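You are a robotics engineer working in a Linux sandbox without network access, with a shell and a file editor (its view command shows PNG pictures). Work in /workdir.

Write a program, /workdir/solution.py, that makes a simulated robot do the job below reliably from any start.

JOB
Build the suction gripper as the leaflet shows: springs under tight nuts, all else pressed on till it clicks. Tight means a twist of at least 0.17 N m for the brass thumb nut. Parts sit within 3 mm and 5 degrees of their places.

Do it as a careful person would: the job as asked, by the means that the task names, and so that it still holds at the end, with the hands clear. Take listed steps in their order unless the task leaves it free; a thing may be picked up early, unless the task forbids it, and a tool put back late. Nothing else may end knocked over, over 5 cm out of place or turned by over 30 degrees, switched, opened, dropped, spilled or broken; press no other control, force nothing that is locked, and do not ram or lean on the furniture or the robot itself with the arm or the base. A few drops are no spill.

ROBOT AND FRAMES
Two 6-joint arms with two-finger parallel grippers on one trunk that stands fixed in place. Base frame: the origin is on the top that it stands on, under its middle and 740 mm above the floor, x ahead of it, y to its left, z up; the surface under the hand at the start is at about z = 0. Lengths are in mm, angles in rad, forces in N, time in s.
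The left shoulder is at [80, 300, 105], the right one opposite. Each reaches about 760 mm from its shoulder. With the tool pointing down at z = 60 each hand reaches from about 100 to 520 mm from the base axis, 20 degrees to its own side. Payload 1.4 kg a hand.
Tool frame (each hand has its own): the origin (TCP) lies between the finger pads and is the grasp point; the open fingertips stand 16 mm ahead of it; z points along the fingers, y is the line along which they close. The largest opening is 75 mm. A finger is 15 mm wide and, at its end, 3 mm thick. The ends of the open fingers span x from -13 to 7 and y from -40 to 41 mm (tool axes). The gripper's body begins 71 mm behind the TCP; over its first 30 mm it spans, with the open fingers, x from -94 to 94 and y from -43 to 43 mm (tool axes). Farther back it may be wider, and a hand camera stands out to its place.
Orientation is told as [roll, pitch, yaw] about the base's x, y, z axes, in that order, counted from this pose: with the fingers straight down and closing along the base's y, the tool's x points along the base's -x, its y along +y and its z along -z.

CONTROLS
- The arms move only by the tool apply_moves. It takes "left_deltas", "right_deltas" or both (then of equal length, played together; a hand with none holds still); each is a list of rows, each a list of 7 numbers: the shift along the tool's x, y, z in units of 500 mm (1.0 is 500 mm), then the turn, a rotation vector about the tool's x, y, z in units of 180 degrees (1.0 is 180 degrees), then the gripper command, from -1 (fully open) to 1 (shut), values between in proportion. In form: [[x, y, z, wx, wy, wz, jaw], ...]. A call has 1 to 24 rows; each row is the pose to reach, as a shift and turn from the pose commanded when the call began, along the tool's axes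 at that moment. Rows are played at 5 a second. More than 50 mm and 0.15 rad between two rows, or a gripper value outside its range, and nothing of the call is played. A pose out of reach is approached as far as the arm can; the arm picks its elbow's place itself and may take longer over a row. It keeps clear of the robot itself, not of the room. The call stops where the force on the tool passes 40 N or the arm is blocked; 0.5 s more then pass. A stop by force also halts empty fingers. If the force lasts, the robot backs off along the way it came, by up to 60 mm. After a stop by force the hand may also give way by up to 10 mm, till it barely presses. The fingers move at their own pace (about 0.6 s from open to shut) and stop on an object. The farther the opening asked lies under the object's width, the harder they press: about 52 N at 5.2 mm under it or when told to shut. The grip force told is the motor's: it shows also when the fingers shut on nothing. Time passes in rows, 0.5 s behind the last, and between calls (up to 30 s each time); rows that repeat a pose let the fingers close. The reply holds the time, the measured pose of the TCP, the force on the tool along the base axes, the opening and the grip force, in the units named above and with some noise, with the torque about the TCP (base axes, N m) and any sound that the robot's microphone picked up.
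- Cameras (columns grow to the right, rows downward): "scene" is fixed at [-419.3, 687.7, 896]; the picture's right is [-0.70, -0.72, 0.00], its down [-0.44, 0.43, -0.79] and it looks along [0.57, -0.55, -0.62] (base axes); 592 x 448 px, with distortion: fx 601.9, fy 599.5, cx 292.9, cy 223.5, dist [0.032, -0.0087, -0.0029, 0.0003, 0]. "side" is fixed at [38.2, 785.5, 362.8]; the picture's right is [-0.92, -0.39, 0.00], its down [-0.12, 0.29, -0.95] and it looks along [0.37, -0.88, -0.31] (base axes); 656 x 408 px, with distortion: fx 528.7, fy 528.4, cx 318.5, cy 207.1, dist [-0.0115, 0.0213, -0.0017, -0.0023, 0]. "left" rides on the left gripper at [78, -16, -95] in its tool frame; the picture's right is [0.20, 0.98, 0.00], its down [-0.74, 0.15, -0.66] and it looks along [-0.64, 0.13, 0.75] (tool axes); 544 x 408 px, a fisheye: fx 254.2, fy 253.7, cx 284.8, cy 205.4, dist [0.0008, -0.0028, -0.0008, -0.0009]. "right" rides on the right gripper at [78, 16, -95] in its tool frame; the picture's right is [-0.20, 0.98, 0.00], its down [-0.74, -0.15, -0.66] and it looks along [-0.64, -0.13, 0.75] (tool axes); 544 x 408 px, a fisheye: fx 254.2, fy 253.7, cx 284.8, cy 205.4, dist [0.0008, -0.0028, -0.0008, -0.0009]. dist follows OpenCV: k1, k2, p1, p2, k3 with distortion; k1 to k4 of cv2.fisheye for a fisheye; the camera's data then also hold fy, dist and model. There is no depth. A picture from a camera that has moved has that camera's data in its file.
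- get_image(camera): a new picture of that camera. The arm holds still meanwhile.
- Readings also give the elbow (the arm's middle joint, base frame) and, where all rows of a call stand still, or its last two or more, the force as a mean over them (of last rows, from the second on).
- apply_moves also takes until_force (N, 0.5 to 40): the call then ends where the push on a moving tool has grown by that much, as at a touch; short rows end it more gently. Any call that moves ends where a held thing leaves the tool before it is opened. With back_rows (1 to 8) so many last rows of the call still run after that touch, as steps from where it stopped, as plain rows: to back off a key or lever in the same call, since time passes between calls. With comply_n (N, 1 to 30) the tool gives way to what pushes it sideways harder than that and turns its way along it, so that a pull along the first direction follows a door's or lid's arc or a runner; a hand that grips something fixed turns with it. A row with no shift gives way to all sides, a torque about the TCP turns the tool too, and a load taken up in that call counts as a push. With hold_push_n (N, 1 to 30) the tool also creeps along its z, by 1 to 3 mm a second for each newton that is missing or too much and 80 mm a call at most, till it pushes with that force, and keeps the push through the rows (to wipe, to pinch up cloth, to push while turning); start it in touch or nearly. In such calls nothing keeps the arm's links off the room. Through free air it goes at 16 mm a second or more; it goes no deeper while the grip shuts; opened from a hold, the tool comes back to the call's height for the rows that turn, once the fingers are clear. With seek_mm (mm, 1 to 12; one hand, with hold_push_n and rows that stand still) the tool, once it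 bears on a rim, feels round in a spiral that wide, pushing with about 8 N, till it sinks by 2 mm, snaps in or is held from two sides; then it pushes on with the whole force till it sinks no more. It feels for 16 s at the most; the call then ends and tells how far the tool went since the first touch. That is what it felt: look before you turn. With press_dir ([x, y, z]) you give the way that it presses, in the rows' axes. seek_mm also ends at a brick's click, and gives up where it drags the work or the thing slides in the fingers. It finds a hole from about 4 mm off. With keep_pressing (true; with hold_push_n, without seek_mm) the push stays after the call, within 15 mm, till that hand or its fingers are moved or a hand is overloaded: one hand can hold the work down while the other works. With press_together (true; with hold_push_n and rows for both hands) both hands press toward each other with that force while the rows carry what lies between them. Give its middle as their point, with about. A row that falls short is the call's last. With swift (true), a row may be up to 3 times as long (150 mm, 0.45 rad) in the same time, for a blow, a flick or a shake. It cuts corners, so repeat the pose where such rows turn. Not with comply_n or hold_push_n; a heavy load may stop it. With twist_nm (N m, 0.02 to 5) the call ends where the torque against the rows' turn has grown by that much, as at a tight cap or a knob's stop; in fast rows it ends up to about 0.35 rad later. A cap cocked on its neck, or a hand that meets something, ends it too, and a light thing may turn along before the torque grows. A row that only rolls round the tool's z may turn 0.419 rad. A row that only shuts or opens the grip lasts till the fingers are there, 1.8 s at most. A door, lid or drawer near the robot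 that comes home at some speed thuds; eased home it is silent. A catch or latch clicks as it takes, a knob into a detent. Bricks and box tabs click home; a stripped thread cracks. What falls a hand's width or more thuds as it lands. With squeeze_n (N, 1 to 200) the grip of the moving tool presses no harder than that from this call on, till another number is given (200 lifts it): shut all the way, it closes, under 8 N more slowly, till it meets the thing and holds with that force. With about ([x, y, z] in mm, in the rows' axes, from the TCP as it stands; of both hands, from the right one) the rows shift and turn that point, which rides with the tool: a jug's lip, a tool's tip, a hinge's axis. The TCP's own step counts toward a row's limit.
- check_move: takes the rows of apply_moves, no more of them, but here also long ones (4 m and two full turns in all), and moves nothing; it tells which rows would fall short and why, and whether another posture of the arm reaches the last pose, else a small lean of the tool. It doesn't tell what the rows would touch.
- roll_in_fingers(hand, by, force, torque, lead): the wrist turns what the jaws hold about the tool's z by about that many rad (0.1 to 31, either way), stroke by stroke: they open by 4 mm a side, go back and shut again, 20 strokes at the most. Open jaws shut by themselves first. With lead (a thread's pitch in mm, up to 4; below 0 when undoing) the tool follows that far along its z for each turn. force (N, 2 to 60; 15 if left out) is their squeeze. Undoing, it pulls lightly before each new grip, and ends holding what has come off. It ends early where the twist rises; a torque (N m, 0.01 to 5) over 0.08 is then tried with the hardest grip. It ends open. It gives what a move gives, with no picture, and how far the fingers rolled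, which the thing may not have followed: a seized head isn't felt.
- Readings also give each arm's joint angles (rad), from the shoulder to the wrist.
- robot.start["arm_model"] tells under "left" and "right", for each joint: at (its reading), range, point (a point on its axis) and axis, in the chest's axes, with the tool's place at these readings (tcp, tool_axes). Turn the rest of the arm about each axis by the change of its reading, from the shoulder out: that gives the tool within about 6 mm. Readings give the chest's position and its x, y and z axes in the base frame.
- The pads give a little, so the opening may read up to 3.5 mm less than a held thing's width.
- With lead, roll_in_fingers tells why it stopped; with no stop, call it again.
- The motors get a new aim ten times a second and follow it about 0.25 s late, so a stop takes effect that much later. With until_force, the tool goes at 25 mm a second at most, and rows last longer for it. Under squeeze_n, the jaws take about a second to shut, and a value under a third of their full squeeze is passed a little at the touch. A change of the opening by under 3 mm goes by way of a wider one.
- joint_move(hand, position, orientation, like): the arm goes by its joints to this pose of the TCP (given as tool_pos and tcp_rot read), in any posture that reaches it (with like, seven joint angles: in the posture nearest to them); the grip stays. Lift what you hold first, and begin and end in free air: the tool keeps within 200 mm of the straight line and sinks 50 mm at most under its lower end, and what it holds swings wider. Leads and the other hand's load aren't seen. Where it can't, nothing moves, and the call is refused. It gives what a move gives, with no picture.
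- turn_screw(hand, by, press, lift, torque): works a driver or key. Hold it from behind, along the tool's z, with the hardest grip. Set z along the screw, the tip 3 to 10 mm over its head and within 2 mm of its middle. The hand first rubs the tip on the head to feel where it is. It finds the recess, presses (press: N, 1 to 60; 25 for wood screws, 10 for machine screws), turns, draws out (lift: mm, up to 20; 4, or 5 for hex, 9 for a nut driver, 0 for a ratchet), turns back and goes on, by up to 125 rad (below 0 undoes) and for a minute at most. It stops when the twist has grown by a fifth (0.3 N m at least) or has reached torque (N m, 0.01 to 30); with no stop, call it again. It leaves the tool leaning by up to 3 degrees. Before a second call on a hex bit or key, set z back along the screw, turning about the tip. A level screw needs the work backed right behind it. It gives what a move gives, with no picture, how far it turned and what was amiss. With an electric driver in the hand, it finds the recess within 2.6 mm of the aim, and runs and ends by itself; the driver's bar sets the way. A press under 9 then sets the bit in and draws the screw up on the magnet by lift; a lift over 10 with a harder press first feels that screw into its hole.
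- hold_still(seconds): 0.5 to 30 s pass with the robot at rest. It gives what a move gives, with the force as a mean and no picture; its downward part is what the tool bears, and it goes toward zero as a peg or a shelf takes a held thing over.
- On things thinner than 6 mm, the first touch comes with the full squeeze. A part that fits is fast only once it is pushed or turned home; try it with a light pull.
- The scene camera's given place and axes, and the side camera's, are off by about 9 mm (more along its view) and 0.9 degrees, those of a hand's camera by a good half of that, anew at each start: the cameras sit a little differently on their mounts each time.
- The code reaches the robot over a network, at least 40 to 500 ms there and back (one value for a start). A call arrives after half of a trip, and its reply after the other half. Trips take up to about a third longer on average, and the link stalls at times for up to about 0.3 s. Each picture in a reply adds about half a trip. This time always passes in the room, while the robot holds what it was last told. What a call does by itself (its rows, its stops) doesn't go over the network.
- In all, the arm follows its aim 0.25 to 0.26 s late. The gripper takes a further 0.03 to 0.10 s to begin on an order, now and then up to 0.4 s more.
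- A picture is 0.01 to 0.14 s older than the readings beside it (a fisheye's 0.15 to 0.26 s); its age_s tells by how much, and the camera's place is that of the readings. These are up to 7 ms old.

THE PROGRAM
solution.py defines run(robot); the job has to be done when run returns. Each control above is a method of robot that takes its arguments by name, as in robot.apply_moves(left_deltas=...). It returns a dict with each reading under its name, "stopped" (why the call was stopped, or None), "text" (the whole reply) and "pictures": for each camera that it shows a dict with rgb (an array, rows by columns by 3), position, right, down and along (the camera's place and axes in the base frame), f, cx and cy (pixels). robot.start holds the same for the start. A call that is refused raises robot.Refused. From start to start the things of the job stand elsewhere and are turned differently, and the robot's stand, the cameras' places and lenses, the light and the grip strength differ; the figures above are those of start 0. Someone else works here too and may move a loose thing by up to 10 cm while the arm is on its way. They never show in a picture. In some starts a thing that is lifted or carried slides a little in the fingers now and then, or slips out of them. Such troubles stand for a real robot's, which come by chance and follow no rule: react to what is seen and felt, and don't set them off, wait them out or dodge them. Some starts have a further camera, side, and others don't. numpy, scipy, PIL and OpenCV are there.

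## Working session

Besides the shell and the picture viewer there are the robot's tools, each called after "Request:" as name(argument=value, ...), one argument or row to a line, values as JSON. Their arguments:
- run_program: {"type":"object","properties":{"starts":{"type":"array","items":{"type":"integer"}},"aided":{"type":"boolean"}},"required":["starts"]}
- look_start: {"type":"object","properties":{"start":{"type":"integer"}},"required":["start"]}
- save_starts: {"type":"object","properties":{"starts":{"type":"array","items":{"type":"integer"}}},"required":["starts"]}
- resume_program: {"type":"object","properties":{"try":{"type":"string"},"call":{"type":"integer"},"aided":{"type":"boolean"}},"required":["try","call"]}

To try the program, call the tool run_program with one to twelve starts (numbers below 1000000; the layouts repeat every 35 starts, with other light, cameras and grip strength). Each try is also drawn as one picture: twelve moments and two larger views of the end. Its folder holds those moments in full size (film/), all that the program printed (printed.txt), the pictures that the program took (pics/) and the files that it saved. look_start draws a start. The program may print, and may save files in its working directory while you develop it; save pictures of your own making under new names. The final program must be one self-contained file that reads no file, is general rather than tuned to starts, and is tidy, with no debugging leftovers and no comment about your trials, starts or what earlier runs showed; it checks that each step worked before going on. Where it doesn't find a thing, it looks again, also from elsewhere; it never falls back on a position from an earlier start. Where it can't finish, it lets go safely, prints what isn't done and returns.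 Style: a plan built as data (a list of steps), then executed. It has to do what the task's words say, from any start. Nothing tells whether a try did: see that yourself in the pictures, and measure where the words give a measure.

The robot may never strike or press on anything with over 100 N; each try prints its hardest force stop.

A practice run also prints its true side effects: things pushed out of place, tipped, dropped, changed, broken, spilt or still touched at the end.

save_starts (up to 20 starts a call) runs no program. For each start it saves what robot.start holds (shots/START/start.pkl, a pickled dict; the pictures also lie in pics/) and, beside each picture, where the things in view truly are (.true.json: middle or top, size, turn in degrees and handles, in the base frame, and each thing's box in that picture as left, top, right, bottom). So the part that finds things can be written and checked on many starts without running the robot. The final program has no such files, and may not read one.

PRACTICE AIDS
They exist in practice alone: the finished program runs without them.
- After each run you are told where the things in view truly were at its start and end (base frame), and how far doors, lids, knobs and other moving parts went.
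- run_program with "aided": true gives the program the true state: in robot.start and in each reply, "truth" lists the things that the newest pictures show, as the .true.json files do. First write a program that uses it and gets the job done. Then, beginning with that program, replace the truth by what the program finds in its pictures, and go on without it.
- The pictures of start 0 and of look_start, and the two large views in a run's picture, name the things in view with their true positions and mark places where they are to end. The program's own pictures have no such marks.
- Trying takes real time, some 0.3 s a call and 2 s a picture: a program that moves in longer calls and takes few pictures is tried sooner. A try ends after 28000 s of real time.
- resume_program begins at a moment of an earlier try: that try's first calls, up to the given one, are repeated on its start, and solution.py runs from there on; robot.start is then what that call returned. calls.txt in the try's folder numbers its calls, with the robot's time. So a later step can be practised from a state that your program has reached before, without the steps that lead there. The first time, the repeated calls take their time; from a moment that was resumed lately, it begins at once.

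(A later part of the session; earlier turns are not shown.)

```bash
cd /workdir && cat src/f_plan.py
```

```text
# ---------------------------------------------------------------- choosing grasps

@dataclass(frozen=True)
class Step:
    """One part of the leaflet: what goes where on the plate, over a pin how long, and how it is made fast."""
    kind: Kind
    seat: tuple
    pin: float
    fastening: str

    def __str__(self):
        return f"{self.kind.name} at ({self.seat[0]}, {self.seat[1]}) on the plate"


@dataclass
class Carry:
    """A way to take a part from where it is to a goal."""
    cost: float
    arm: Arm
    part: Part
    grasp: tuple      # the tool's pose
    opening: float
    goal: tuple       # the part's pose
    final: bool


LEAN_BACK, LEAN_AHEAD = -0.68, 0.7    # beyond these, fingers or camera meet the table before the fingertips do


def pinch_pose(kind, p, yaw, lean, forward_by=0.0):
    """The tool's pose that holds a part standing at p."""
    R = attitude(yaw, lean)
    return p + (kind.pinch + 4 * abs(np.sin(lean))) * UP - R @ (forward_by - 1.5, 0, FINGER_END), R


def tipping_pose(part, yaw, lean):
    """The tool's pose that holds a fallen part at its middle."""
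    R = attitude(yaw, lean)
    beyond = np.clip((part.middle[2] - part.level - 1 - 6 * abs(np.sin(lean))) / np.cos(lean), 0, 8)
    return part.middle - R[:, 2] * (FINGER_END - beyond), R


class Planner:
    LEANS = (0.1, 0.0, 0.2, 0.3, -0.15, 0.4, -0.3, 0.5, -0.45, 0.6, 0.7, 0.8, LEAN_BACK)
    TIPPING_LEANS = (LEAN_AHEAD, LEAN_BACK, 0.55, -0.55, 0.3, -0.3, 0.0)
    SPINS = sorted(np.linspace(-2.2, 2.2, 23), key=abs)
    RELAY_COST = 2.5

    def __init__(self, bench, arms):
        self.bench, self.arms = bench, arms
        self.failed = []    # tool poses that did not work out

    def cost(self, arm, pose, opening, posts, rise):
        """How awkward it is to come straight down to a pose from rise above it."""
        if joint_room(inverse(pose, arm.side)) < -0.15:
            return np.inf
        q, out = arm.joints(pose, 1), self.bench.way_out(pose)
        room = min(joint_room(q), joint_room(arm.joints(raised(pose, rise, out), 1)))
        if room < 0.05:
            return np.inf
        points = hand_points(opening, arm.side) @ pose[1].T + pose[0]
        clear = min(self.bench.gaps(points + out, posts).min(), body_room(q, arm.side, opening) + 4,
                    self.bench.gaps(wrist_motor(q, arm.side), posts).min() - MOTOR_RADIUS, points[60:, 2].min())
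        if out.any():
            plate_half = np.where(points[:, 2:] < PLATE_BOTTOM - 4, FOOT_HALF, PLATE_HALF)
            clear = min(clear, self.bench.gaps(points, posts, plate_half).min())
        if clear < 1.5:
            return np.inf
        tried = sum(norm(p - pose[0]) < 25 and norm(turn_of(R.T @ pose[1])) < 0.3 for p, R in self.failed)
        other_arm = norm((points - shoulder(-arm.side))[:, :2], axis=1).min()
        return (max(10 - clear, 0) ** 2 / 12 + 5 * max(0.15 - room, 0) + 5 * tried ** 2
                + max(10 - self.bench.leaflet_gaps(points).min(), 0) / 5 + max(80 - other_arm, 0) / 5
                + max(distance(arm.side, pose[0]) - 420, 0) / 200 + 4 * max(0.8 - q[2], 0))

    def holds(self, arm, kind, pose, lean, posts, rise, spare):
        """The best way to hold a standing part, for each of its widths: width -> (cost, yaw, tool pose, opening)."""
        p, R = pose
        ahead = heading(arm.side, p)
        if kind is EJECTOR:
            ways = [(wrap(bearing(R[:, 0]) + k * np.pi / 2 - ahead), 50 if k % 2 else kind.width) for k in range(4)]
        else:
            ways = [(spin, kind.width) for spin in self.SPINS]
        best = {}
        for spin, width in ways:
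            for penalty, extra, forward_by in ((0, spare, 0), (0.8, 11, 0), (1.3, 11, 4)):
                penalty += 0.15 * spin ** 2 + 0.5 * (width > kind.width)
                if penalty < best.get(width, (np.inf,))[0]:
                    tool, opening = pinch_pose(kind, p, ahead + spin, lean, forward_by), min(width + extra, FULL_GAP)
                    cost = penalty + self.cost(arm, tool, opening, posts, rise)
                    if cost < best.get(width, (np.inf,))[0]:
                        best[width] = cost, ahead + spin, tool, opening
        return best

    def carry(self, arm, part, goal, rise, final, limit):
        """The best way for an arm to take a standing part to a goal, if one costs less than limit."""
        if max(distance(arm.side, part.pose[0]), distance(arm.side, goal[0])) > 720:
            return None
        posts, best = self.bench.posts(part), None
        for lean in self.LEANS:
            leaning = (10 if final else 5) * (lean - 0.1) ** 2
            if leaning >= limit:
                continue
            puts = self.holds(arm, part.kind, goal, lean, posts, rise, 14)
            takes = puts and self.holds(arm, part.kind, part.pose, lean, posts, part.kind.height, 20)
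            for width in puts.keys() & takes.keys():
                (take, yaw, grasp, opening), (put, new_yaw, _, _) = takes[width], puts[width]
                cost = leaning + take + put + 3 * (final and width > part.kind.width)
                if cost < limit:
                    turned = goal[0], rz(new_yaw - yaw) @ part.pose[1]
                    limit, best = cost, Carry(cost, arm, part, grasp, opening, turned, final)
        return best

    def free_spots(self, part, sides):
        """Places on the table near a part, with room around them, that suit the given arms; the best first."""
        spots = np.array(list(product(range(130, 500, 15), range(-480, 481, 15), (0,))), float)
        room = np.minimum(self.bench.gaps(spots, self.bench.posts(part)), self.bench.leaflet_gaps(spots) - 40)
        cost = np.maximum((75 if part.upright else 110) - room, 0) ** 2 + norm(spots - part.middle, axis=1)
        for side in sides:
            far = norm((spots - shoulder(side))[:, :2], axis=1)
            cost += 0.2 * np.maximum(far - 380, 0) ** 2 + np.maximum(250 - far, 0) ** 2
        chosen = []
        for spot in spots[np.argsort(cost)[:150]]:
            if all(norm(spot - other) > 50 for other in chosen):
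                chosen.append(spot)
        return chosen[:5]

    def relay(self, arm, part, taker, limit):
        """The best way to set a part down where the taker can pick it up easily."""
        for spot in self.free_spots(part, {arm.side, taker.side}):
            way = self.carry(arm, part, (spot, rz(heading(taker.side, spot))), part.kind.height, False, limit)
            if way:
                return way
        return None

    def refuge(self, arm, part, grip, R):
        """The easiest pose in which to leave a held part on the table, with a given attitude but any turn."""
        posts = self.bench.posts(part)
        poses = [resting(part.kind, spot, rz(yaw) @ R)
                 for spot, yaw in product(self.free_spots(part, {arm.side}), np.arange(12) * np.pi / 6)]
        return min(poses, key=lambda pose: self.cost(arm, chain(pose, invert(grip)), FULL_GAP, posts, 25))

    def takes(self, arm, part, posts):
        """Ways to take hold of a fallen part: cost, tool pose, opening."""
        first = bearing(part.pose[1][:, 2]) if part.turnable else heading(arm.side, part.middle)
        for quarter, skew, lean in product(range(4), (0, 0.4, -0.4), self.TIPPING_LEANS):
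            grasp = tipping_pose(part, first + quarter * np.pi / 2 + skew, lean)
            span = round(np.ptp(np.vstack(part.kind.solids) @ part.pose[1].T @ grasp[1][:, 1]))
            for penalty, opening in ((0, min(span + 18, FULL_GAP)), (1.5, min(span + 9, FULL_GAP))):
                cost = penalty + 12 * abs(skew) * part.turnable + self.cost(arm, grasp, opening, posts, 25)
                if cost < np.inf:
                    yield cost, grasp, opening

    def landings(self, arm, kind, grip, spots):
        """Poses in which a held part can be left, the nearer to upright the better: cost, pose."""
        for lean in self.TIPPING_LEANS:
            R = attitude(0, lean) @ grip[1]
            tilt = np.arccos(np.clip(R[2, 2], -1, 1))
            quarters = round(tilt / (np.pi / 2))
            rocking = abs(tilt - quarters * np.pi / 2)
            for spot, spin in product(spots if rocking < 0.36 else (), (1.3, -1.3, 0.8, -0.8, 1.7, -1.7, 0.0)):
                yield 12 * (quarters + rocking), resting(kind, spot, rz(heading(arm.side, spot) + spin) @ R)

    def prospect(self, arm, part, posts):
        """How awkward it will be to take a part from a pose in such a way that it can be stood up."""
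        if part.upright:
            return 0.0
        along = bearing(part.pose[1][:, 2])
        grasps = tipping_pose(part, along, LEAN_BACK), tipping_pose(part, along + np.pi, LEAN_AHEAD)
        return min(20, *(self.cost(arm, grasp, part.kind.width + 25, posts, 25) for grasp in grasps))

    def righting(self, arm, part, limit):
        """The best way for an arm to bring a fallen part nearer to standing, if one costs less than limit."""
        posts, spots, best = self.bench.posts(part), self.free_spots(part, {arm.side}), None
        for take, grasp, opening in sorted(self.takes(arm, part, posts), key=lambda way: way[0]):
            grip = centred(chain(invert(grasp), part.pose), part.kind)[0]
            for put, goal in self.landings(arm, part.kind, grip, spots):
                cost = take + put
                if cost < limit:
                    cost += self.cost(arm, chain(goal, invert(grip)), opening, posts, 25) / 2
                if cost < limit:
                    cost += self.prospect(arm, Part(part.kind, goal), posts)
                if cost < limit:
                    limit, best = cost, Carry(cost, arm, part, grasp, opening, goal, False)
        return best

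    def best(self, step, parts):
        """The best carry for one of some parts: to the seat, by way of the table if that is much easier, or upright."""
        seat, best = self.bench.calibration.on_plate(step.seat), None
        taker = min(self.arms, key=lambda arm: distance(arm.side, seat[0]))
        standing = [part for part in parts if part.upright]
        for arm, part in product(self.arms, standing):
            best = self.carry(arm, part, seat, step.pin + 14, True, best.cost if best else np.inf) or best
        for arm, part in product(self.arms, standing):
            extra = self.RELAY_COST * (1 + 3 * part.relays)
            if not best or best.cost > extra:
                way = self.relay(arm, part, taker, best.cost - extra if best else np.inf)
                if way:
                    best, way.cost = way, way.cost + extra
        for arm, part in product(self.arms, [] if best else parts):
            if not part.upright:
                best = self.righting(arm, part, best.cost if best else np.inf) or best
        return best

    def choose(self, step):
        """The next carry for a step. Parts that have fallen over or onto the plate go first."""
        parts = self.bench.loose(step.kind)
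        strays = [part for part in parts if part.level or not part.upright]
        carry = self.best(step, strays) or self.best(step, [part for part in parts if part not in strays])
        if not carry:
            for part in parts:
                self.bench.forget(part)
            raise Trouble(f"no {step.kind.name} within reach")
        return carry

    def stroke(self, nut):
        """The arm and the tool poses for the longest clockwise stroke round a nut on its stud."""
        posts, p, ways = self.bench.posts(nut), nut.pose[0], []
        for arm, lean in product(self.arms, (0.2, 0.1, 0.3)):
            poses = [pinch_pose(NUT, p, heading(arm.side, p) + spin, lean) for spin in np.linspace(1.8, -1.8, 11)]
            costs = [self.cost(arm, pose, NUT.width + 20, posts, 0) for pose in poses]
            for first, last in product(range(11), repeat=2):
                if last > first + 1:
                    span = slice(first, last + 1)
                    ways.append((last - first - max(costs[span]) - abs(lean - 0.2), arm, poses[span]))
        worth, arm, poses = max(ways, key=lambda way: way[0])
        if worth == -np.inf:
            raise Trouble("no arm can turn the nut")
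        return arm, poses

    def top_press(self, part):
        """The arm, tool pose and opening to press on a part's top. On the ejector the fingers straddle the silencer."""
        opening, height = {EJECTOR: (34, EJECTOR_TOP - PLATE_TOP), CUP: (22, 32)}.get(part.kind, (0, part.kind.height))
        stack = [other for other in self.bench.parts if other.seat and other.seat[:2] == part.seat[:2]]
        posts = self.bench.posts(*stack)
        turns, ways = (np.pi / 2, -np.pi / 2) if part.kind is EJECTOR else np.arange(12) * np.pi / 6, []
        for arm, yaw, lean in product(self.arms, turns, (0.0, 0.2, -0.2, 0.35)):
            R = attitude(bearing(part.pose[1][:, 0]) + yaw, lean)
            pose = part.pose[0] + height * UP - FINGER_END * R[:, 2], R
            ways.append((self.cost(arm, pose, opening, posts, 30) + abs(lean), arm, pose))
        cost, arm, pose = min(ways, key=lambda way: way[0])
        if cost == np.inf:
            raise Trouble(f"no arm can press on the {part.kind.name}")
        return arm, pose, opening


def likeliest_offset(misses):
    """Where a hole most likely is, given the offsets at which it was not."""
    grid = np.mgrid[-5:5.1:0.25, -5:5.1:0.25].reshape(2, -1).T
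    odds = np.exp(-(grid ** 2).sum(1) / (2 * 1.1 ** 2)) + 0.03 * np.exp(-(grid ** 2).sum(1) / (2 * 2.5 ** 2))
    for miss in misses:
        odds *= 1 - 0.95 * np.exp(-((grid - miss) ** 2).sum(1) / (2 * 0.9 ** 2))
    return grid[cv2.GaussianBlur(odds.reshape(41, 41), (0, 0), 3).argmax()]


def leaflet_steps(bench):
    """The leaflet as a list. Of like seats, those far from the parts come first, while there is most choice."""
    def each(kind, places, height, pin, fastening):
        parts = [part.middle for part in bench.loose(kind)]
        steps = [Step(kind, (*at, height), pin, fastening) for at in places]
        return sorted(steps, key=lambda s: -sum(abs(p[1] - bench.calibration.on_plate(s.seat)[0][1]) for p in parts))

    return (each(CAP, PORTS, PLATE_TOP, PORT.height, "click")
            + each(EJECTOR, [KEY_AT], PLATE_TOP, KEY.height, "click")
            + each(SILENCER, [KEY_AT], EJECTOR_TOP, PORT.height, "click")
            + each(PROBE, [PEG_AT], PLATE_TOP, PEG.height, "click")
            + each(SPRING, STUDS, PLATE_TOP, STUD_TOP - PLATE_TOP, "slide")
            + each(NUT, STUDS, SPRING_TOP, STUD_TOP - SPRING_TOP, "screw")
            + each(CUP, STUDS, STUD_TOP - TIP.height, TIP.height, "click"))
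```

```bash
cd /workdir && cat src/g_work.py
```

```text
# ---------------------------------------------------------------- where to look from

# Heading towards the middle of the bench, distance from the arm's base, height.
SURVEY = ((-0.15, 380, 180), (0.45, 380, 180), (1.0, 380, 180), (1.15, 190, 175), (0.1, 190, 175),
          (-0.95, 190, 175), (-0.7, 380, 180))
FAR_SURVEY = ((-0.9, 445, 165), (-0.4, 445, 165), (0.1, 445, 165), (0.6, 445, 165), (1.0, 445, 165),
              (1.35, 230, 175, 1.2), (-1.5, 250, 175))
PARKED = (-0.7, 250, 175)
# Forward and sideways of the plate's middle, height, spin.
OVER_PLATE = ((-10, 30, 165, -1.2), (20, -40, 165, -0.4), (-60, 30, 165, 0), (30, 20, 165, 0.4), (-10, -30, 165, 1.2))
BESIDE_PLATE = ((0, -125), (85, -55), (85, 55), (0, 125), (-85, 55), (-85, -55))
BENCH_MIDDLE = (300, 0, 0)


def lookout(side, inward, far, height, spin_inward=0.0):
    outward = rz(-side * inward)
    return shoulder(side) * (1, 1, 0) + outward @ (far, 0, height), outward @ attitude(-side * spin_inward, 0)


def overlook(side, target, ahead, aside, height, spin):
    """A pose over a place, as far as the arm reaches."""
    p = target + rz(heading(side, target)) @ (ahead, aside, 0)
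    return lookout(side, -side * heading(side, p), np.clip(distance(side, p), 180, 460), height, -side * spin)


def circle(side, target, bench):
    """Poses that show a place from several sides, each as near and as low as there is room for."""
    inward = rz(bearing(BENCH_MIDDLE - target))[:, 0]
    for spin in (-1.6, -0.8, 0, 0.8, 1.6):
        for back, height in product((0, 50, 100), (85, 110, 135, 155, 175)):
            p, R = overlook(side, target + back * inward, -40 * np.cos(spin), -40 * np.sin(spin), height, spin)
            points = hand_points(FULL_GAP, side) @ R.T + p
            if min(bench.gaps(points, bench.posts()).min() - 18, bench.leaflet_gaps(points).min()) > 0:
                yield p, R
                break


# ---------------------------------------------------------------- the work

class Builder:
    ATTEMPTS = 14
    DIP = 1.3    # a part that sinks this far may have found its pin

    def __init__(self, robot):
        self.calibration = Calibration({1: read_mount(robot.start, "left"), -1: read_mount(robot.start, "right")})
        self.bench = Bench(self.calibration)
        self.sounds = Counter()
        self.arms = [Arm(robot, side, self.calibration, self.sounds) for side in (1, -1)]
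        self.planner = Planner(self.bench, self.arms)
        self.arm = None     # the one at work
        self.held = None    # the part in its fingers
        self.grip = None    # that part's pose in the tool's frame
        self.goal = None    # the pose that it is being taken to
        self.snaps = 0      # how many clicks were heard before it was brought to its pin

    # ------------------------------------------------------------ moving

    def use(self, arm):
        """Changes arms. The one that has waited may have lost its aim when the other was stopped."""
        if self.arm is not arm:
            if self.arm:
                self.travel(lookout(self.arm.side, *PARKED))
            if arm:
                arm.regain()
            self.arm = arm

    def safe_height(self):
        return max(self.bench.top + (46 if self.held else 30), 145)

    def travel(self, pose):
        self.arm.travel(pose, self.safe_height())

    def rise(self):
        self.arm.glide(raised(self.arm.pose, max(self.safe_height() - self.arm.pose[0][2], 0)), 15)

    # ------------------------------------------------------------ looking

    def placed(self, view):
        view.prepare(self.calibration.mount(view.side))
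        view.camera = self.calibration.camera(view)
        return view

    def take_in(self, view):
        """Places a picture's camera, correcting the calibration by the fittings in view."""
        screens = [(self.held.kind.solids, chain(self.arm.pose, self.grip))] if self.held else []
        self.calibration.observe(self.placed(view).behind(screens), self.bench.fittings())
        view.camera = self.calibration.camera(view)
        return view

    def look(self):
        return self.take_in(self.arm.look())

    def pictures(self, arm, poses):
        """Takes a picture from each of some poses, or from as near to it as the arm gets."""
        self.use(arm)
        for pose in poses:
            arm.opening = FULL_GAP
            with suppress(Stopped):
                self.travel(pose)
            yield arm.look()

    def look_from(self, arm, poses):
        return [self.take_in(view) for view in self.pictures(arm, poses)]

    def over_plate(self, arm, aside=0):
        return [overlook(arm.side, self.calibration.on_plate((0, aside, 0))[0], *place) for place in OVER_PLATE]

    def survey(self):
        """Finds the cameras' mounts, the plate, the arms' errors and the loose parts."""
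        views = []
        for arm in self.arms:
            own = list(self.pictures(arm, [lookout(arm.side, *place) for place in SURVEY]))
            self.calibration.set_mount(arm.side, *fit_mount(own, self.calibration.mounts[arm.side]))
            views += own
        self.find_plate(views)
        for arm in reversed(self.arms):
            for aside in (0, 70, -70):
                views += map(self.placed, self.pictures(arm, self.over_plate(arm, aside)))
                if self.calibrate([view for view in views if view.side == arm.side]):
                    break
            else:
                raise Trouble(f"the plate could not be made out by the {arm.name} hand's camera")
        self.bench.update([self.placed(view) for view in views])

    def find_plate(self, views):
        """Finds the plate's rough place, in some pictures or else in further ones."""
        for far, inward, arm in product((300, 400), (0.7, 0.2, 1.0, 0.45), self.arms):
            if self.calibration.lock_on(map(self.placed, views)):
                return
            views = self.pictures(arm, [lookout(arm.side, inward, far, 165)])
        raise Trouble("the gripper plate was not found")

    def calibrate(self, views):
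        """Takes in an arm's first pictures, from the one that shows the plate best. Tells whether one shows it."""
        best = self.calibration.lock_on(views)
        if best:
            for view in sorted(views, key=lambda view: norm(view.q - best.q)):
                self.take_in(view)
        return bool(best)

    def round_about(self, place):
        """The arm and the poses to see a place from several sides."""
        arm = min(self.arms, key=lambda arm: distance(arm.side, place) - 60 * (arm is self.arm))
        return arm, circle(arm.side, place, self.bench)

    def tours(self):
        """Arms and their poses that between them show the whole table, beginning under the hand."""
        arms = sorted(self.arms, key=lambda arm: arm is not self.arm)
        yield self.round_about(self.arm.pose[0])
        for arm in arms:
            yield arm, [lookout(arm.side, *place) for place in SURVEY]
        for arm in reversed(arms):
            yield arm, self.over_plate(arm)
        for arm in arms:
            yield arm, [lookout(arm.side, *place) for place in FAR_SURVEY]
        for at in BESIDE_PLATE:
            yield self.round_about(self.calibration.on_plate((*at, 0))[0])

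    def confirm(self, kind):
        """Takes a closer look at the parts of a kind that have only been glimpsed. Returns how many are loose."""
        for look_again in (True, True, True, False):
            for glimpsed in [part for part in self.bench.loose(kind) if not part.sure]:
                self.bench.forget(glimpsed)
                if look_again:
                    self.bench.update(self.look_from(*self.round_about(glimpsed.middle)))
                    for part in self.bench.loose(kind):
                        part.sure |= norm((part.middle - glimpsed.middle)[:2]) < 50
        return len(self.bench.loose(kind))

    def look_for(self, kind, wanted, tours):
        """Goes on tours until so many loose parts of a kind are known. Tells whether they are."""
        for arm, poses in tours:
            if self.confirm(kind) >= wanted or kind not in self.bench.missing():
                return True
            self.bench.update(self.look_from(arm, poses))
        return self.confirm(kind) >= wanted

    def search(self, kind):
        """Looks round for a part of a kind that has just gone missing, or for any if none is known."""
        bench, wanted, first = self.bench, 1, self.tours()
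        if kind in bench.mislaid:
            wanted, first = 1 + sum(part.sure for part in bench.loose(kind)), [next(first)]
        if not self.look_for(kind, wanted, first):
            bench.upset.setdefault(kind, UP)
            self.look_for(kind, wanted, self.tours())
        if not self.look_for(kind, 1, self.tours()):
            raise Trouble(f"no {kind.name} was found")
        bench.mislaid.discard(kind)

    def is_seen(self, part, views):
        """Whether one of some pictures shows a part at its pose."""
        for view in views:
            fit = view.behind(self.bench.in_front(part, view)).spot(part.kind, part.pose, 8)[1]
            if fit.visible > 0.4 and fit.support > 0.45:
                return True
        return False

    def all_round(self, part):
        """Pictures of a part, from here and then, as far as they are asked for, from other sides."""
        yield self.look()
        for view in self.pictures(self.arm, circle(self.arm.side, part.middle, self.bench)):
            yield self.take_in(view)

    # ------------------------------------------------------------ picking up and setting down

    def approach(self, carry):
        """Brings the open fingers round a part, correcting its place by two looks on the way."""
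        arm, part, bench = carry.arm, carry.part, self.bench
        on_part = chain(invert(part.pose), carry.grasp)
        self.use(arm)
        arm.opening = carry.opening
        self.travel(raised(carry.grasp, 58, bench.way_out(carry.grasp)))
        bench.update([self.look()])
        if part not in bench.parts:
            raise Trouble(f"the {part.kind.name} is no longer where it was")
        grasp = chain(part.pose, on_part)
        if self.planner.cost(arm, grasp, carry.opening, bench.posts(part), 0) == np.inf:
            raise Trouble(f"there is less room round the {part.kind.name} than it seemed")
        out = bench.way_out(grasp)
        arm.settle(raised(grasp, part.top - fingertips(grasp)[2] + 7, out), 2.5)
        view = self.look().behind(bench.screens(part.level))
        pose, fit = locate(view.up_close(), part, 12)
        if fit.visible > 0.5 and fit.support < 0.35 and locate(view, part, 12)[1].support < 0.5:
            bench.forget(part)
            raise Trouble(f"the {part.kind.name} does not show between the fingers")
        if fit.support > 0.45:
            part.pose, grasp = pose, chain(pose, on_part)
        if out.any():
            arm.glide(raised(grasp, 0, out), 6)
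        arm.settle(grasp, 1.8, 6)

    def pick(self, carry):
        arm, part = carry.arm, carry.part
        self.planner.failed.append(carry.grasp)
        self.approach(carry)
        arm.set_opening(0, 5, squeeze_n=part.kind.squeeze)
        grip, width = centred(chain(invert(arm.pose), part.pose), part.kind)
        if not width - 7 < arm.gap < width + (3 if carry.final else 11):
            self.bench.lose(part, part.pose[1][:, 2])
            self.bench.mirages += [part.middle] * (arm.gap < 3)
            raise Trouble(f"the fingers closed to {arm.gap} mm on the {part.kind.name}")
        self.planner.failed.pop()
        self.held, self.grip, self.goal = part, grip, carry.goal
        self.grip = first_grip(self.look().behind(self.bench.screens(part.level)).up_close(), part.kind, grip)
        out = self.bench.way_out(arm.pose)
        if out.any():
            arm.glide(raised(arm.pose, 2, out), 6)
        arm.glide(raised(arm.pose, 30, self.bench.off_plate(part)), 10)

    def check_held(self):
        if self.arm.gap < EMPTY_GAP:
            raise Trouble(f"the {self.held.kind.name} has slipped out of the fingers")

    def check_grip(self, slight=0.1):
        """Checks that the part is still between the fingers, and where."""
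        self.check_held()
        self.grip = later_grip(self.look().up_close(), self.held.kind, self.grip, slight)

    def release(self, width=0):
        """Relaxes the arm and opens the fingers, if they are shut, round what they hold or a given width."""
        arm, self.held = self.arm, None
        if arm.opening == 0:
            with suppress(Stopped):
                arm.play([arm.q])
            arm.set_opening(min(max(arm.gap, width) + 15, FULL_GAP))

    def landing(self):
        """The tool's pose that rests the held part at its goal, as nearly so as the hand can lean."""
        kind, (p, R) = self.held.kind, self.goal
        place = (*(p + R[:, 2] * kind.height / 2)[:2], p[2] + (np.vstack(kind.solids) @ R[2]).min())
        tool = R @ self.grip[1].T
        lean = np.arctan2(-tool[2, 0], -tool[2, 2])
        tool = tool @ ry(lean - np.clip(lean, LEAN_BACK, max(Planner.LEANS)))
        return chain(resting(kind, np.array(place), tool @ self.grip[1]), invert(self.grip))

    def set_down(self):
        part = self.held
        self.travel(raised(self.landing(), 25))
        self.check_grip()
        self.arm.glide(raised(self.landing(), -3), 6)
        self.release()
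        self.bench.upset[part.kind] = self.goal[1][:, 2]
        if not part.upright:
            self.bench.forget(part)
        part.pose, part.seen_from = self.goal, Part.seen_from
        part.relays += 1

    # ------------------------------------------------------------ putting parts on

    def holding(self, height, offset=(0, 0)):
        """The tool's pose that has the held part at some height over its goal."""
        return chain((self.goal[0] + (*offset, height), self.goal[1]), invert(self.grip))

    def off(self):
        """Where the held part is, counted from its goal."""
        return chain(self.arm.pose, self.grip)[0] - self.goal[0]

    def take_aim(self, step, slight):
        """Looks at the held part over its pin. Returns by how much that changes where it is thought to be."""
        before, attitude_before = self.off(), self.grip[1]
        self.check_grip(slight)
        self.goal = self.calibration.on_plate(step.seat)[0], self.goal[1]
        pinch = chain(invert(self.grip), (FINGER_END * UP, UPRIGHT))[0][2]
        if abs(pinch - step.kind.pinch - 1) > 6.5 or norm(turn_of(attitude_before.T @ self.grip[1])) > 0.05:
            raise Trouble(f"the {step.kind.name} has shifted in the fingers")
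        return (self.off() - before)[:2]

    def push(self, first, last, wiggle=0.0):
        """Presses the held part down with a growing force, wiggling it to help it over an edge."""
        off = self.off()
        q = self.arm.joints(self.holding(off[2] - 1, off[:2]))
        forces = [wiggle * np.sin(k * np.pi / 3) * rz(self.arm.reply["t"] + 0.26 * k)[:, 0] - force * UP
                  for k, force in enumerate(np.linspace(first, last, 13 if wiggle else 3))]
        self.arm.play([q + self.arm.strain(q, self.grip[0], force) for force in forces + forces[-1:] * 2])
        self.check_held()

    def has_sunk(self, landed, depth):
        """Whether the held part has gone down by some depth since it landed, and not by sliding off its pin."""
        off = self.off()
        astray = norm((off - landed)[:2]) > 2.8 and norm(off[:2]) > 3.5
        return off[2] < landed[2] - depth and not astray

    def press(self, step, landed):
        """Presses the held part on, the harder the farther it sinks. Tells whether it has clicked."""
        for depth, forces in ((self.DIP, (9, 15)), (2.5, (10, 18, 3.0)), (6.0, (18, 26))):
            if self.sounds["snap"] == self.snaps and self.has_sunk(landed, depth):
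                self.push(*forces)
        return self.sounds["snap"] > self.snaps

    def lower(self, step, landed):
        """Slides the held part down its stud, past the shoulder under the tip. Tells whether it is on."""
        past = TIP.height + 3.5
        for depth in (self.DIP, 4, 5, 5):
            if self.has_sunk(landed, depth) and not self.has_sunk(landed, past):
                self.push(3, 9, 3.5)
        is_on = self.has_sunk(landed, 5)
        if self.has_sunk(landed, past):
            self.arm.glide(self.holding(THREAD_LENGTH if step.kind is NUT else 2, self.off()[:2]), 7)
        return is_on

    def dab(self, step, go_on):
        """Dabs the held part around the top of its pin until go_on, which takes it from there, succeeds."""
        arm, rests, bias, doubtful = self.arm, [], np.zeros(2), False
        self.travel(self.holding(step.pin + 16))
        for count in range(26):
            if count % 6 == 0 or doubtful:
                if count:
                    arm.glide(self.holding(step.pin + 16, self.off()[:2]), 8)
                change = self.take_aim(step, 0.1 if count > 5 else 0.2)
                rests = [rest + (*change, 0) for rest in rests]
            # Where it has rested lower than elsewhere, it may have been in the hole's mouth.
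            top = max([step.pin] + [rest[2] for rest in rests])
            offset = likeliest_offset([rest[:2] for rest in rests if rest[2] > top - self.DIP])
            arm.follow([arm.joints(self.holding(top + height, offset - bias)) for height in (7, 7, 4, 1.5, -1)])
            landed = np.r_[self.off()[:2], top]
            bias += 0.3 * (landed[:2] - offset)
            self.push(3, 9, 2.2)
            if go_on(step, landed):
                return
            height = self.off()[2]
            rests.append(landed if height < top - self.DIP else np.r_[landed[:2], height])
            doubtful = height < top - 4
        raise Trouble(f"the {step.kind.name} did not go over its pin")

    def put_on(self, step):
        """Leaves the held part on its pin. One that slips out right over it may be on, too."""
        part, self.snaps = self.held, self.sounds["snap"]
        try:
            self.dab(step, self.press if step.fastening == "click" else self.lower)
        except Trouble:
            if self.sounds["snap"] == self.snaps and (self.arm.gap > EMPTY_GAP or norm(self.off()[:2]) > 5):
                raise
        part.pose, part.seat = self.goal, step.seat
        self.release()

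    # ------------------------------------------------------------ making parts fast

    def check_spring(self, spring):
        """Makes sure that a spring has slid down. One that is perched on its stud is to be taken again."""
        perched = Part(SPRING, raised(spring.pose, STUD_TOP - TIP.height - PLATE_TOP))
        for view in self.all_round(spring):
            if self.is_seen(spring, [view]):
                return
            if self.is_seen(perched, [view]):
                self.bench.parts.append(perched)
                break
        self.bench.lose(spring)
        raise Trouble("the spring is not down on its stud")

    def bears_twist(self, pose, margin):
        """Grips a nut afresh and twists it. Tells whether it is tight, with a margin for the wrist's friction."""
        arm = self.arm
        self.release(NUT.width + 5)
        arm.settle(pose, 1.5)
        arm.set_opening(0, 5, squeeze_n=50)
        if arm.gap < NUT.width - 7:
            return False
        q = arm.q
        for twist in (0.75, 1.0, 1.25, 1.5):
            arm.play([q + arm.strain(q, PAD, 0 * UP, twist)] * 3)
            if arm.twist > TIGHT + margin:
                return True
        return False

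    def screw(self, nut):
        """Turns a nut down, stroke by stroke, until it is tight."""
        arm, poses = self.planner.stroke(nut)
        self.use(arm)
        arm.opening = NUT.width + 20
        self.travel(raised(poses[0], 30))
        self.look()
        arm.glide(poses[0], 10)
        stroke = np.array([arm.joints(pose) for pose in poses])
        whole_turn, margin = 2 * np.pi * THREAD_LENGTH / THREAD_PITCH, 0.14
        for _ in range(int(2 * whole_turn / abs(stroke[0, 5] - stroke[-1, 5]))):
            try:
                arm.opening = 0
                arm.follow([*[arm.q] * 3, *stroke[1:]], 3, -2 * UP, swift=True, squeeze_n=32, twist_nm=TIGHT)
                stiff = arm.twist > TIGHT or arm.gap < EMPTY_GAP
            except Stopped:
                stiff = True
            if stiff and self.bears_twist(poses[len(poses) // 2], margin):
                self.release()
                return
            # Weak fingers slip on a tight nut before they reach the full margin.
            margin = max(margin - 0.02, 0.07) if stiff else 0.14
            if arm.gap < EMPTY_GAP:
                self.bench.lose(nut)
                raise Trouble("the nut is not on its stud")
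            arm.opening = NUT.width + 20
            arm.follow([arm.q, arm.q, *stroke[norm(stroke - arm.q, axis=1).argmin()::-1]], 1, swift=True)
        raise Trouble("the nut did not come tight")

    def press_home(self, part):
        arm, pose, opening = self.planner.top_press(part)
        self.use(arm)
        self.travel(raised(pose, 50))
        if not self.is_seen(part, self.all_round(part)):
            self.bench.lose(part)
            raise Trouble(f"the {part.kind.name} has come off")
        arm.opening = opening
        self.travel(raised(pose, 25))
        arm.settle(raised(pose, 14), 1.5)
        arm.glide(pose, 5)
        arm.play([arm.q + arm.strain(arm.q, PAD, -force * UP) for force in (8, 14, 20, 24, 24, 24)])
        self.rise()

    def check_clicks(self, near):
        """Every pressed part must have clicked once more than it has popped. If not, presses on one after another."""
        pressed = [part for part in self.bench.parts if part.seat and part.kind not in (SPRING, NUT)]
        suspects = sorted(pressed, key=lambda part: (norm(np.subtract(part.seat, near)[:2]), part.seat[2]))
        while self.sounds["snap"] - self.sounds["pop"] < len(pressed):
            if not suspects:
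                raise Trouble("a pressed part has not clicked home")
            self.press_home(suspects.pop(0))

    # ------------------------------------------------------------ working off the plan

    def fetch(self, step):
        """Takes a part to a step's seat, or to where it can be taken there from."""
        carry = self.planner.choose(step)
        self.pick(carry)
        if carry.final:
            self.put_on(step)
        else:
            self.set_down()
        self.rise()

    def make_fast(self, step, part):
        if step.fastening == "slide":
            self.check_spring(part)
        if step.fastening == "screw":
            self.screw(part)
            self.rise()
        self.check_clicks(step.seat)
        part.fast = True

    def recover(self):
        """Gets the hand free and clear after trouble."""
        part = self.held
        for _ in range(3):
            if self.held and self.arm.gap > EMPTY_GAP:
                self.goal = self.planner.refuge(self.arm, part, self.grip, self.goal[1])
                with suppress(Trouble):
                    self.set_down()
        if part:
            self.bench.lose(part, 0 * UP if self.held else self.goal[1][:, 2])
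        for action in (self.release, self.rise):
            with suppress(Trouble):
                action()

    def undone(self, steps):
        return [step for step in steps if not (self.bench.at(step.seat) and self.bench.at(step.seat).fast)]

    def work_off(self, steps):
        """Always works on the first step that is not done, and gives up on one that has had its attempts."""
        attempts = Counter()
        while self.undone(steps):
            step = self.undone(steps)[0]
            attempts[step] += 1
            if attempts[step] > self.ATTEMPTS:
                raise Trouble(f"the {step} would not go on")
            part = self.bench.at(step.seat)
            if not part:
                self.search(step.kind)
            try:
                if part:
                    self.make_fast(step, part)
                else:
                    self.fetch(step)
            except Trouble as trouble:
                print(f"Trying again, as {trouble}.")
                self.recover()


def run(robot):
    builder = Builder(robot)
    steps = leaflet_steps(builder.bench)
    try:
        builder.survey()
        steps = leaflet_steps(builder.bench)
        builder.work_off(steps)
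        print("The gripper is built.")
    except Trouble as trouble:
        print(f"Giving up, as {trouble}.")
        for step in builder.undone(steps):
            print(f"Not done: the {step}.")
    with suppress(Trouble):
        builder.use(None)
```

View /workdir/runs/038_start201/film.png

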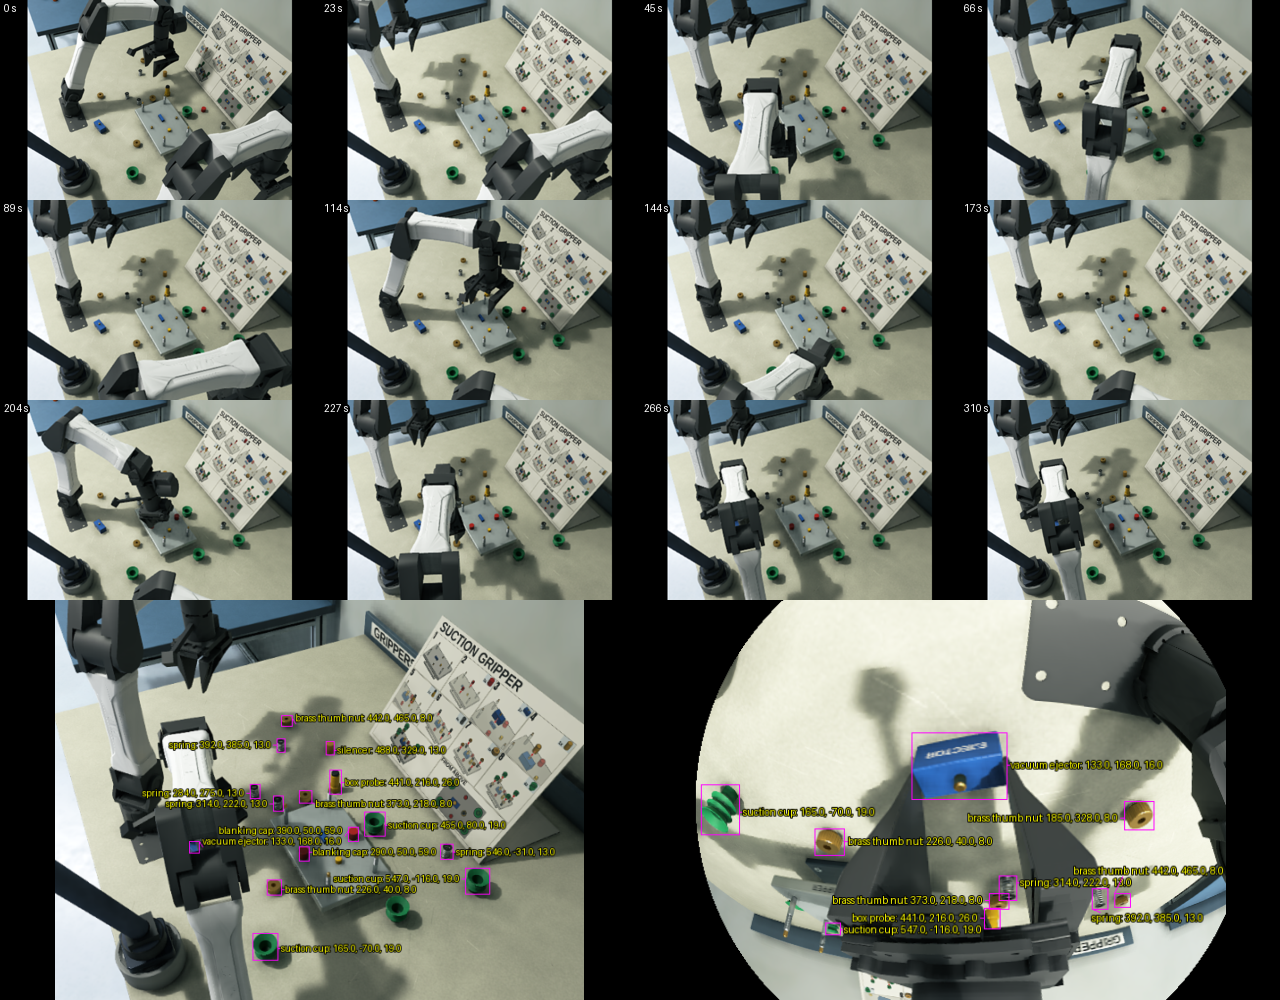

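```bash
cd /workdir && cat src/a_head.py; cat mk.sh m1.py; cat t42.py; cat rp.py
```

```text
"""Builds the suction gripper of the leaflet with two soft arms and their hand cameras.

The arms are calibrated against their own fingers and the gripper plate, the loose parts are
mapped, and the leaflet's steps are worked off from a list. Lengths are in mm, angles in rad.
A pose is a pair (position, rotation matrix).
"""
from collections import Counter
from contextlib import suppress
from copy import copy, deepcopy
from dataclasses import dataclass
from functools import cache
from itertools import product

import cv2
import numpy as np
from scipy.spatial.transform import Rotation

cv2.setNumThreads(1)
norm = np.linalg.norm
UP = np.array([0.0, 0.0, 1.0])


class Trouble(Exception):
    """A step did not go as it should."""


class Stopped(Trouble):
    """A move ended early."""


# ---------------------------------------------------------------- geometry

def rx(a):
    c, s = np.cos(a), np.sin(a)
    return np.array([[1, 0, 0], [0, c, -s], [0, s, c]])


def ry(a):
    c, s = np.cos(a), np.sin(a)
    return np.array([[c, 0, s], [0, 1, 0], [-s, 0, c]])


def rz(a):
    c, s = np.cos(a), np.sin(a)
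    return np.array([[c, -s, 0], [s, c, 0], [0, 0, 1]])


def turn(vector):
    return cv2.Rodrigues(np.array(vector, float))[0]


def turn_of(matrix):
    return Rotation.from_matrix(matrix).as_rotvec()


def bearing(vector):
    return np.arctan2(vector[1], vector[0])


def wrap(angle, period=2 * np.pi):
    return (angle + period / 2) % period - period / 2


def chain(a, b):
    return a[0] + a[1] @ b[0], a[1] @ b[1]


def invert(pose):
    return -pose[1].T @ pose[0], pose[1].T


def raised(pose, height, aside=0.0):
    return pose[0] + height * UP + aside, pose[1]


def lathe(*rings):
    """Corner points of a convex solid of revolution, from (radius, height) pairs."""
    angles = np.linspace(0, 2 * np.pi, 32, endpoint=False)
    return np.array([(r * np.cos(a), r * np.sin(a), z) for r, z in rings for a in angles])


def block(length, width, bottom, top, bevel=0.0):
    """Corner points of a box."""
    half = np.array([length, width, top - bottom]) / 2 - bevel
    corners = [signs * (half + bevel * axis) for signs in product((-1, 1), repeat=3) for axis in np.eye(3)]
    return np.unique(corners, axis=0) + (0, 0, (bottom + top) / 2)


cat src/*.py devplates.py devhead.py dev.py "$@" > solution.py; python3 -m py_compile solution.py
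WATCH=4200
main=job
from rp import *
b,P=boot('035_start192'); bench=b.bench
class A:
    def __init__(s,side): s.side=side; s.calibration=b.calibration; s.slack=0.; s.name=side
    joints=Arm.joints
b.arms=[A(1),A(-1)]; b.arm=None
pl=Planner(bench,b.arms); st=[s for s in leaflet_steps(bench) if s.kind is NUT][0]
ys=list(range(-480,1,30))
print('    ',*['%4d'%y for y in ys])
for x in range(-10,171,30):
    row=[]
    for y in ys:
        p=np.array([x,y,0.])
        if not bench.may_hold(p): row.append('   .'); continue
        part=Part(NUT,resting(NUT,p,UPSIDE_DOWN)); bench.parts=[part]
        n=len(list(b.round_about(p)[1]))
        ok=any(True for a in b.arms for _ in pl.takes(a,part,bench.posts(part)))
        row.append('  %d%s'%(n,'+' if ok else '-'))
    print('%4d'%x,*row)
from off import *
import glob,json
def pics(run):
    D=glob.glob(f'runs/{run}*')[0]+'/pics/'
    out={}
    for f in glob.glob(D+'*.png'):
        n,name=os.path.basename(f)[:-4].split('_')
        if name in('left','right') and int(n)>0: out[int(n)]=(f,name)
    return dict(sorted(out.items()))
s0=pickle.load(open('shots/0/start.pkl','rb')); MO={1:read_mount(s0,'left'),-1:read_mount(s0,'right')}
def mv(fn,gap=75):
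    f,name=fn
    j=json.load(open(f[:-3]+'json')); j['rgb']=cv2.imread(f)[...,::-1].copy(); side=1 if name=='left' else -1
    cam=np.array(j['position']),Rotation.from_matrix(np.array([j['right'],j['down'],j['along']]).T).as_matrix()
    q=inverse(chain(cam,invert(MO[side])),side)
    return View(j,side,q,np.zeros(6),gap)
def boot(run):
    P=pics(run); ns=list(P)
    b=Builder.__new__(Builder); b.calibration=Calibration(MO); b.bench=Bench(b.calibration); b.held=None
    views=[mv(P[n]) for n in ns[:24]]
    for k,sd in enumerate((1,-1)): b.calibration.set_mount(sd,*fit_mount(views[7*k:7*k+7],MO[sd]))
    b.calibration.lock_on(map(b.placed,views[:14]))
    for sd in(-1,1): b.calibrate([b.placed(v) for v in views if v.side==sd])
    return b,P
```

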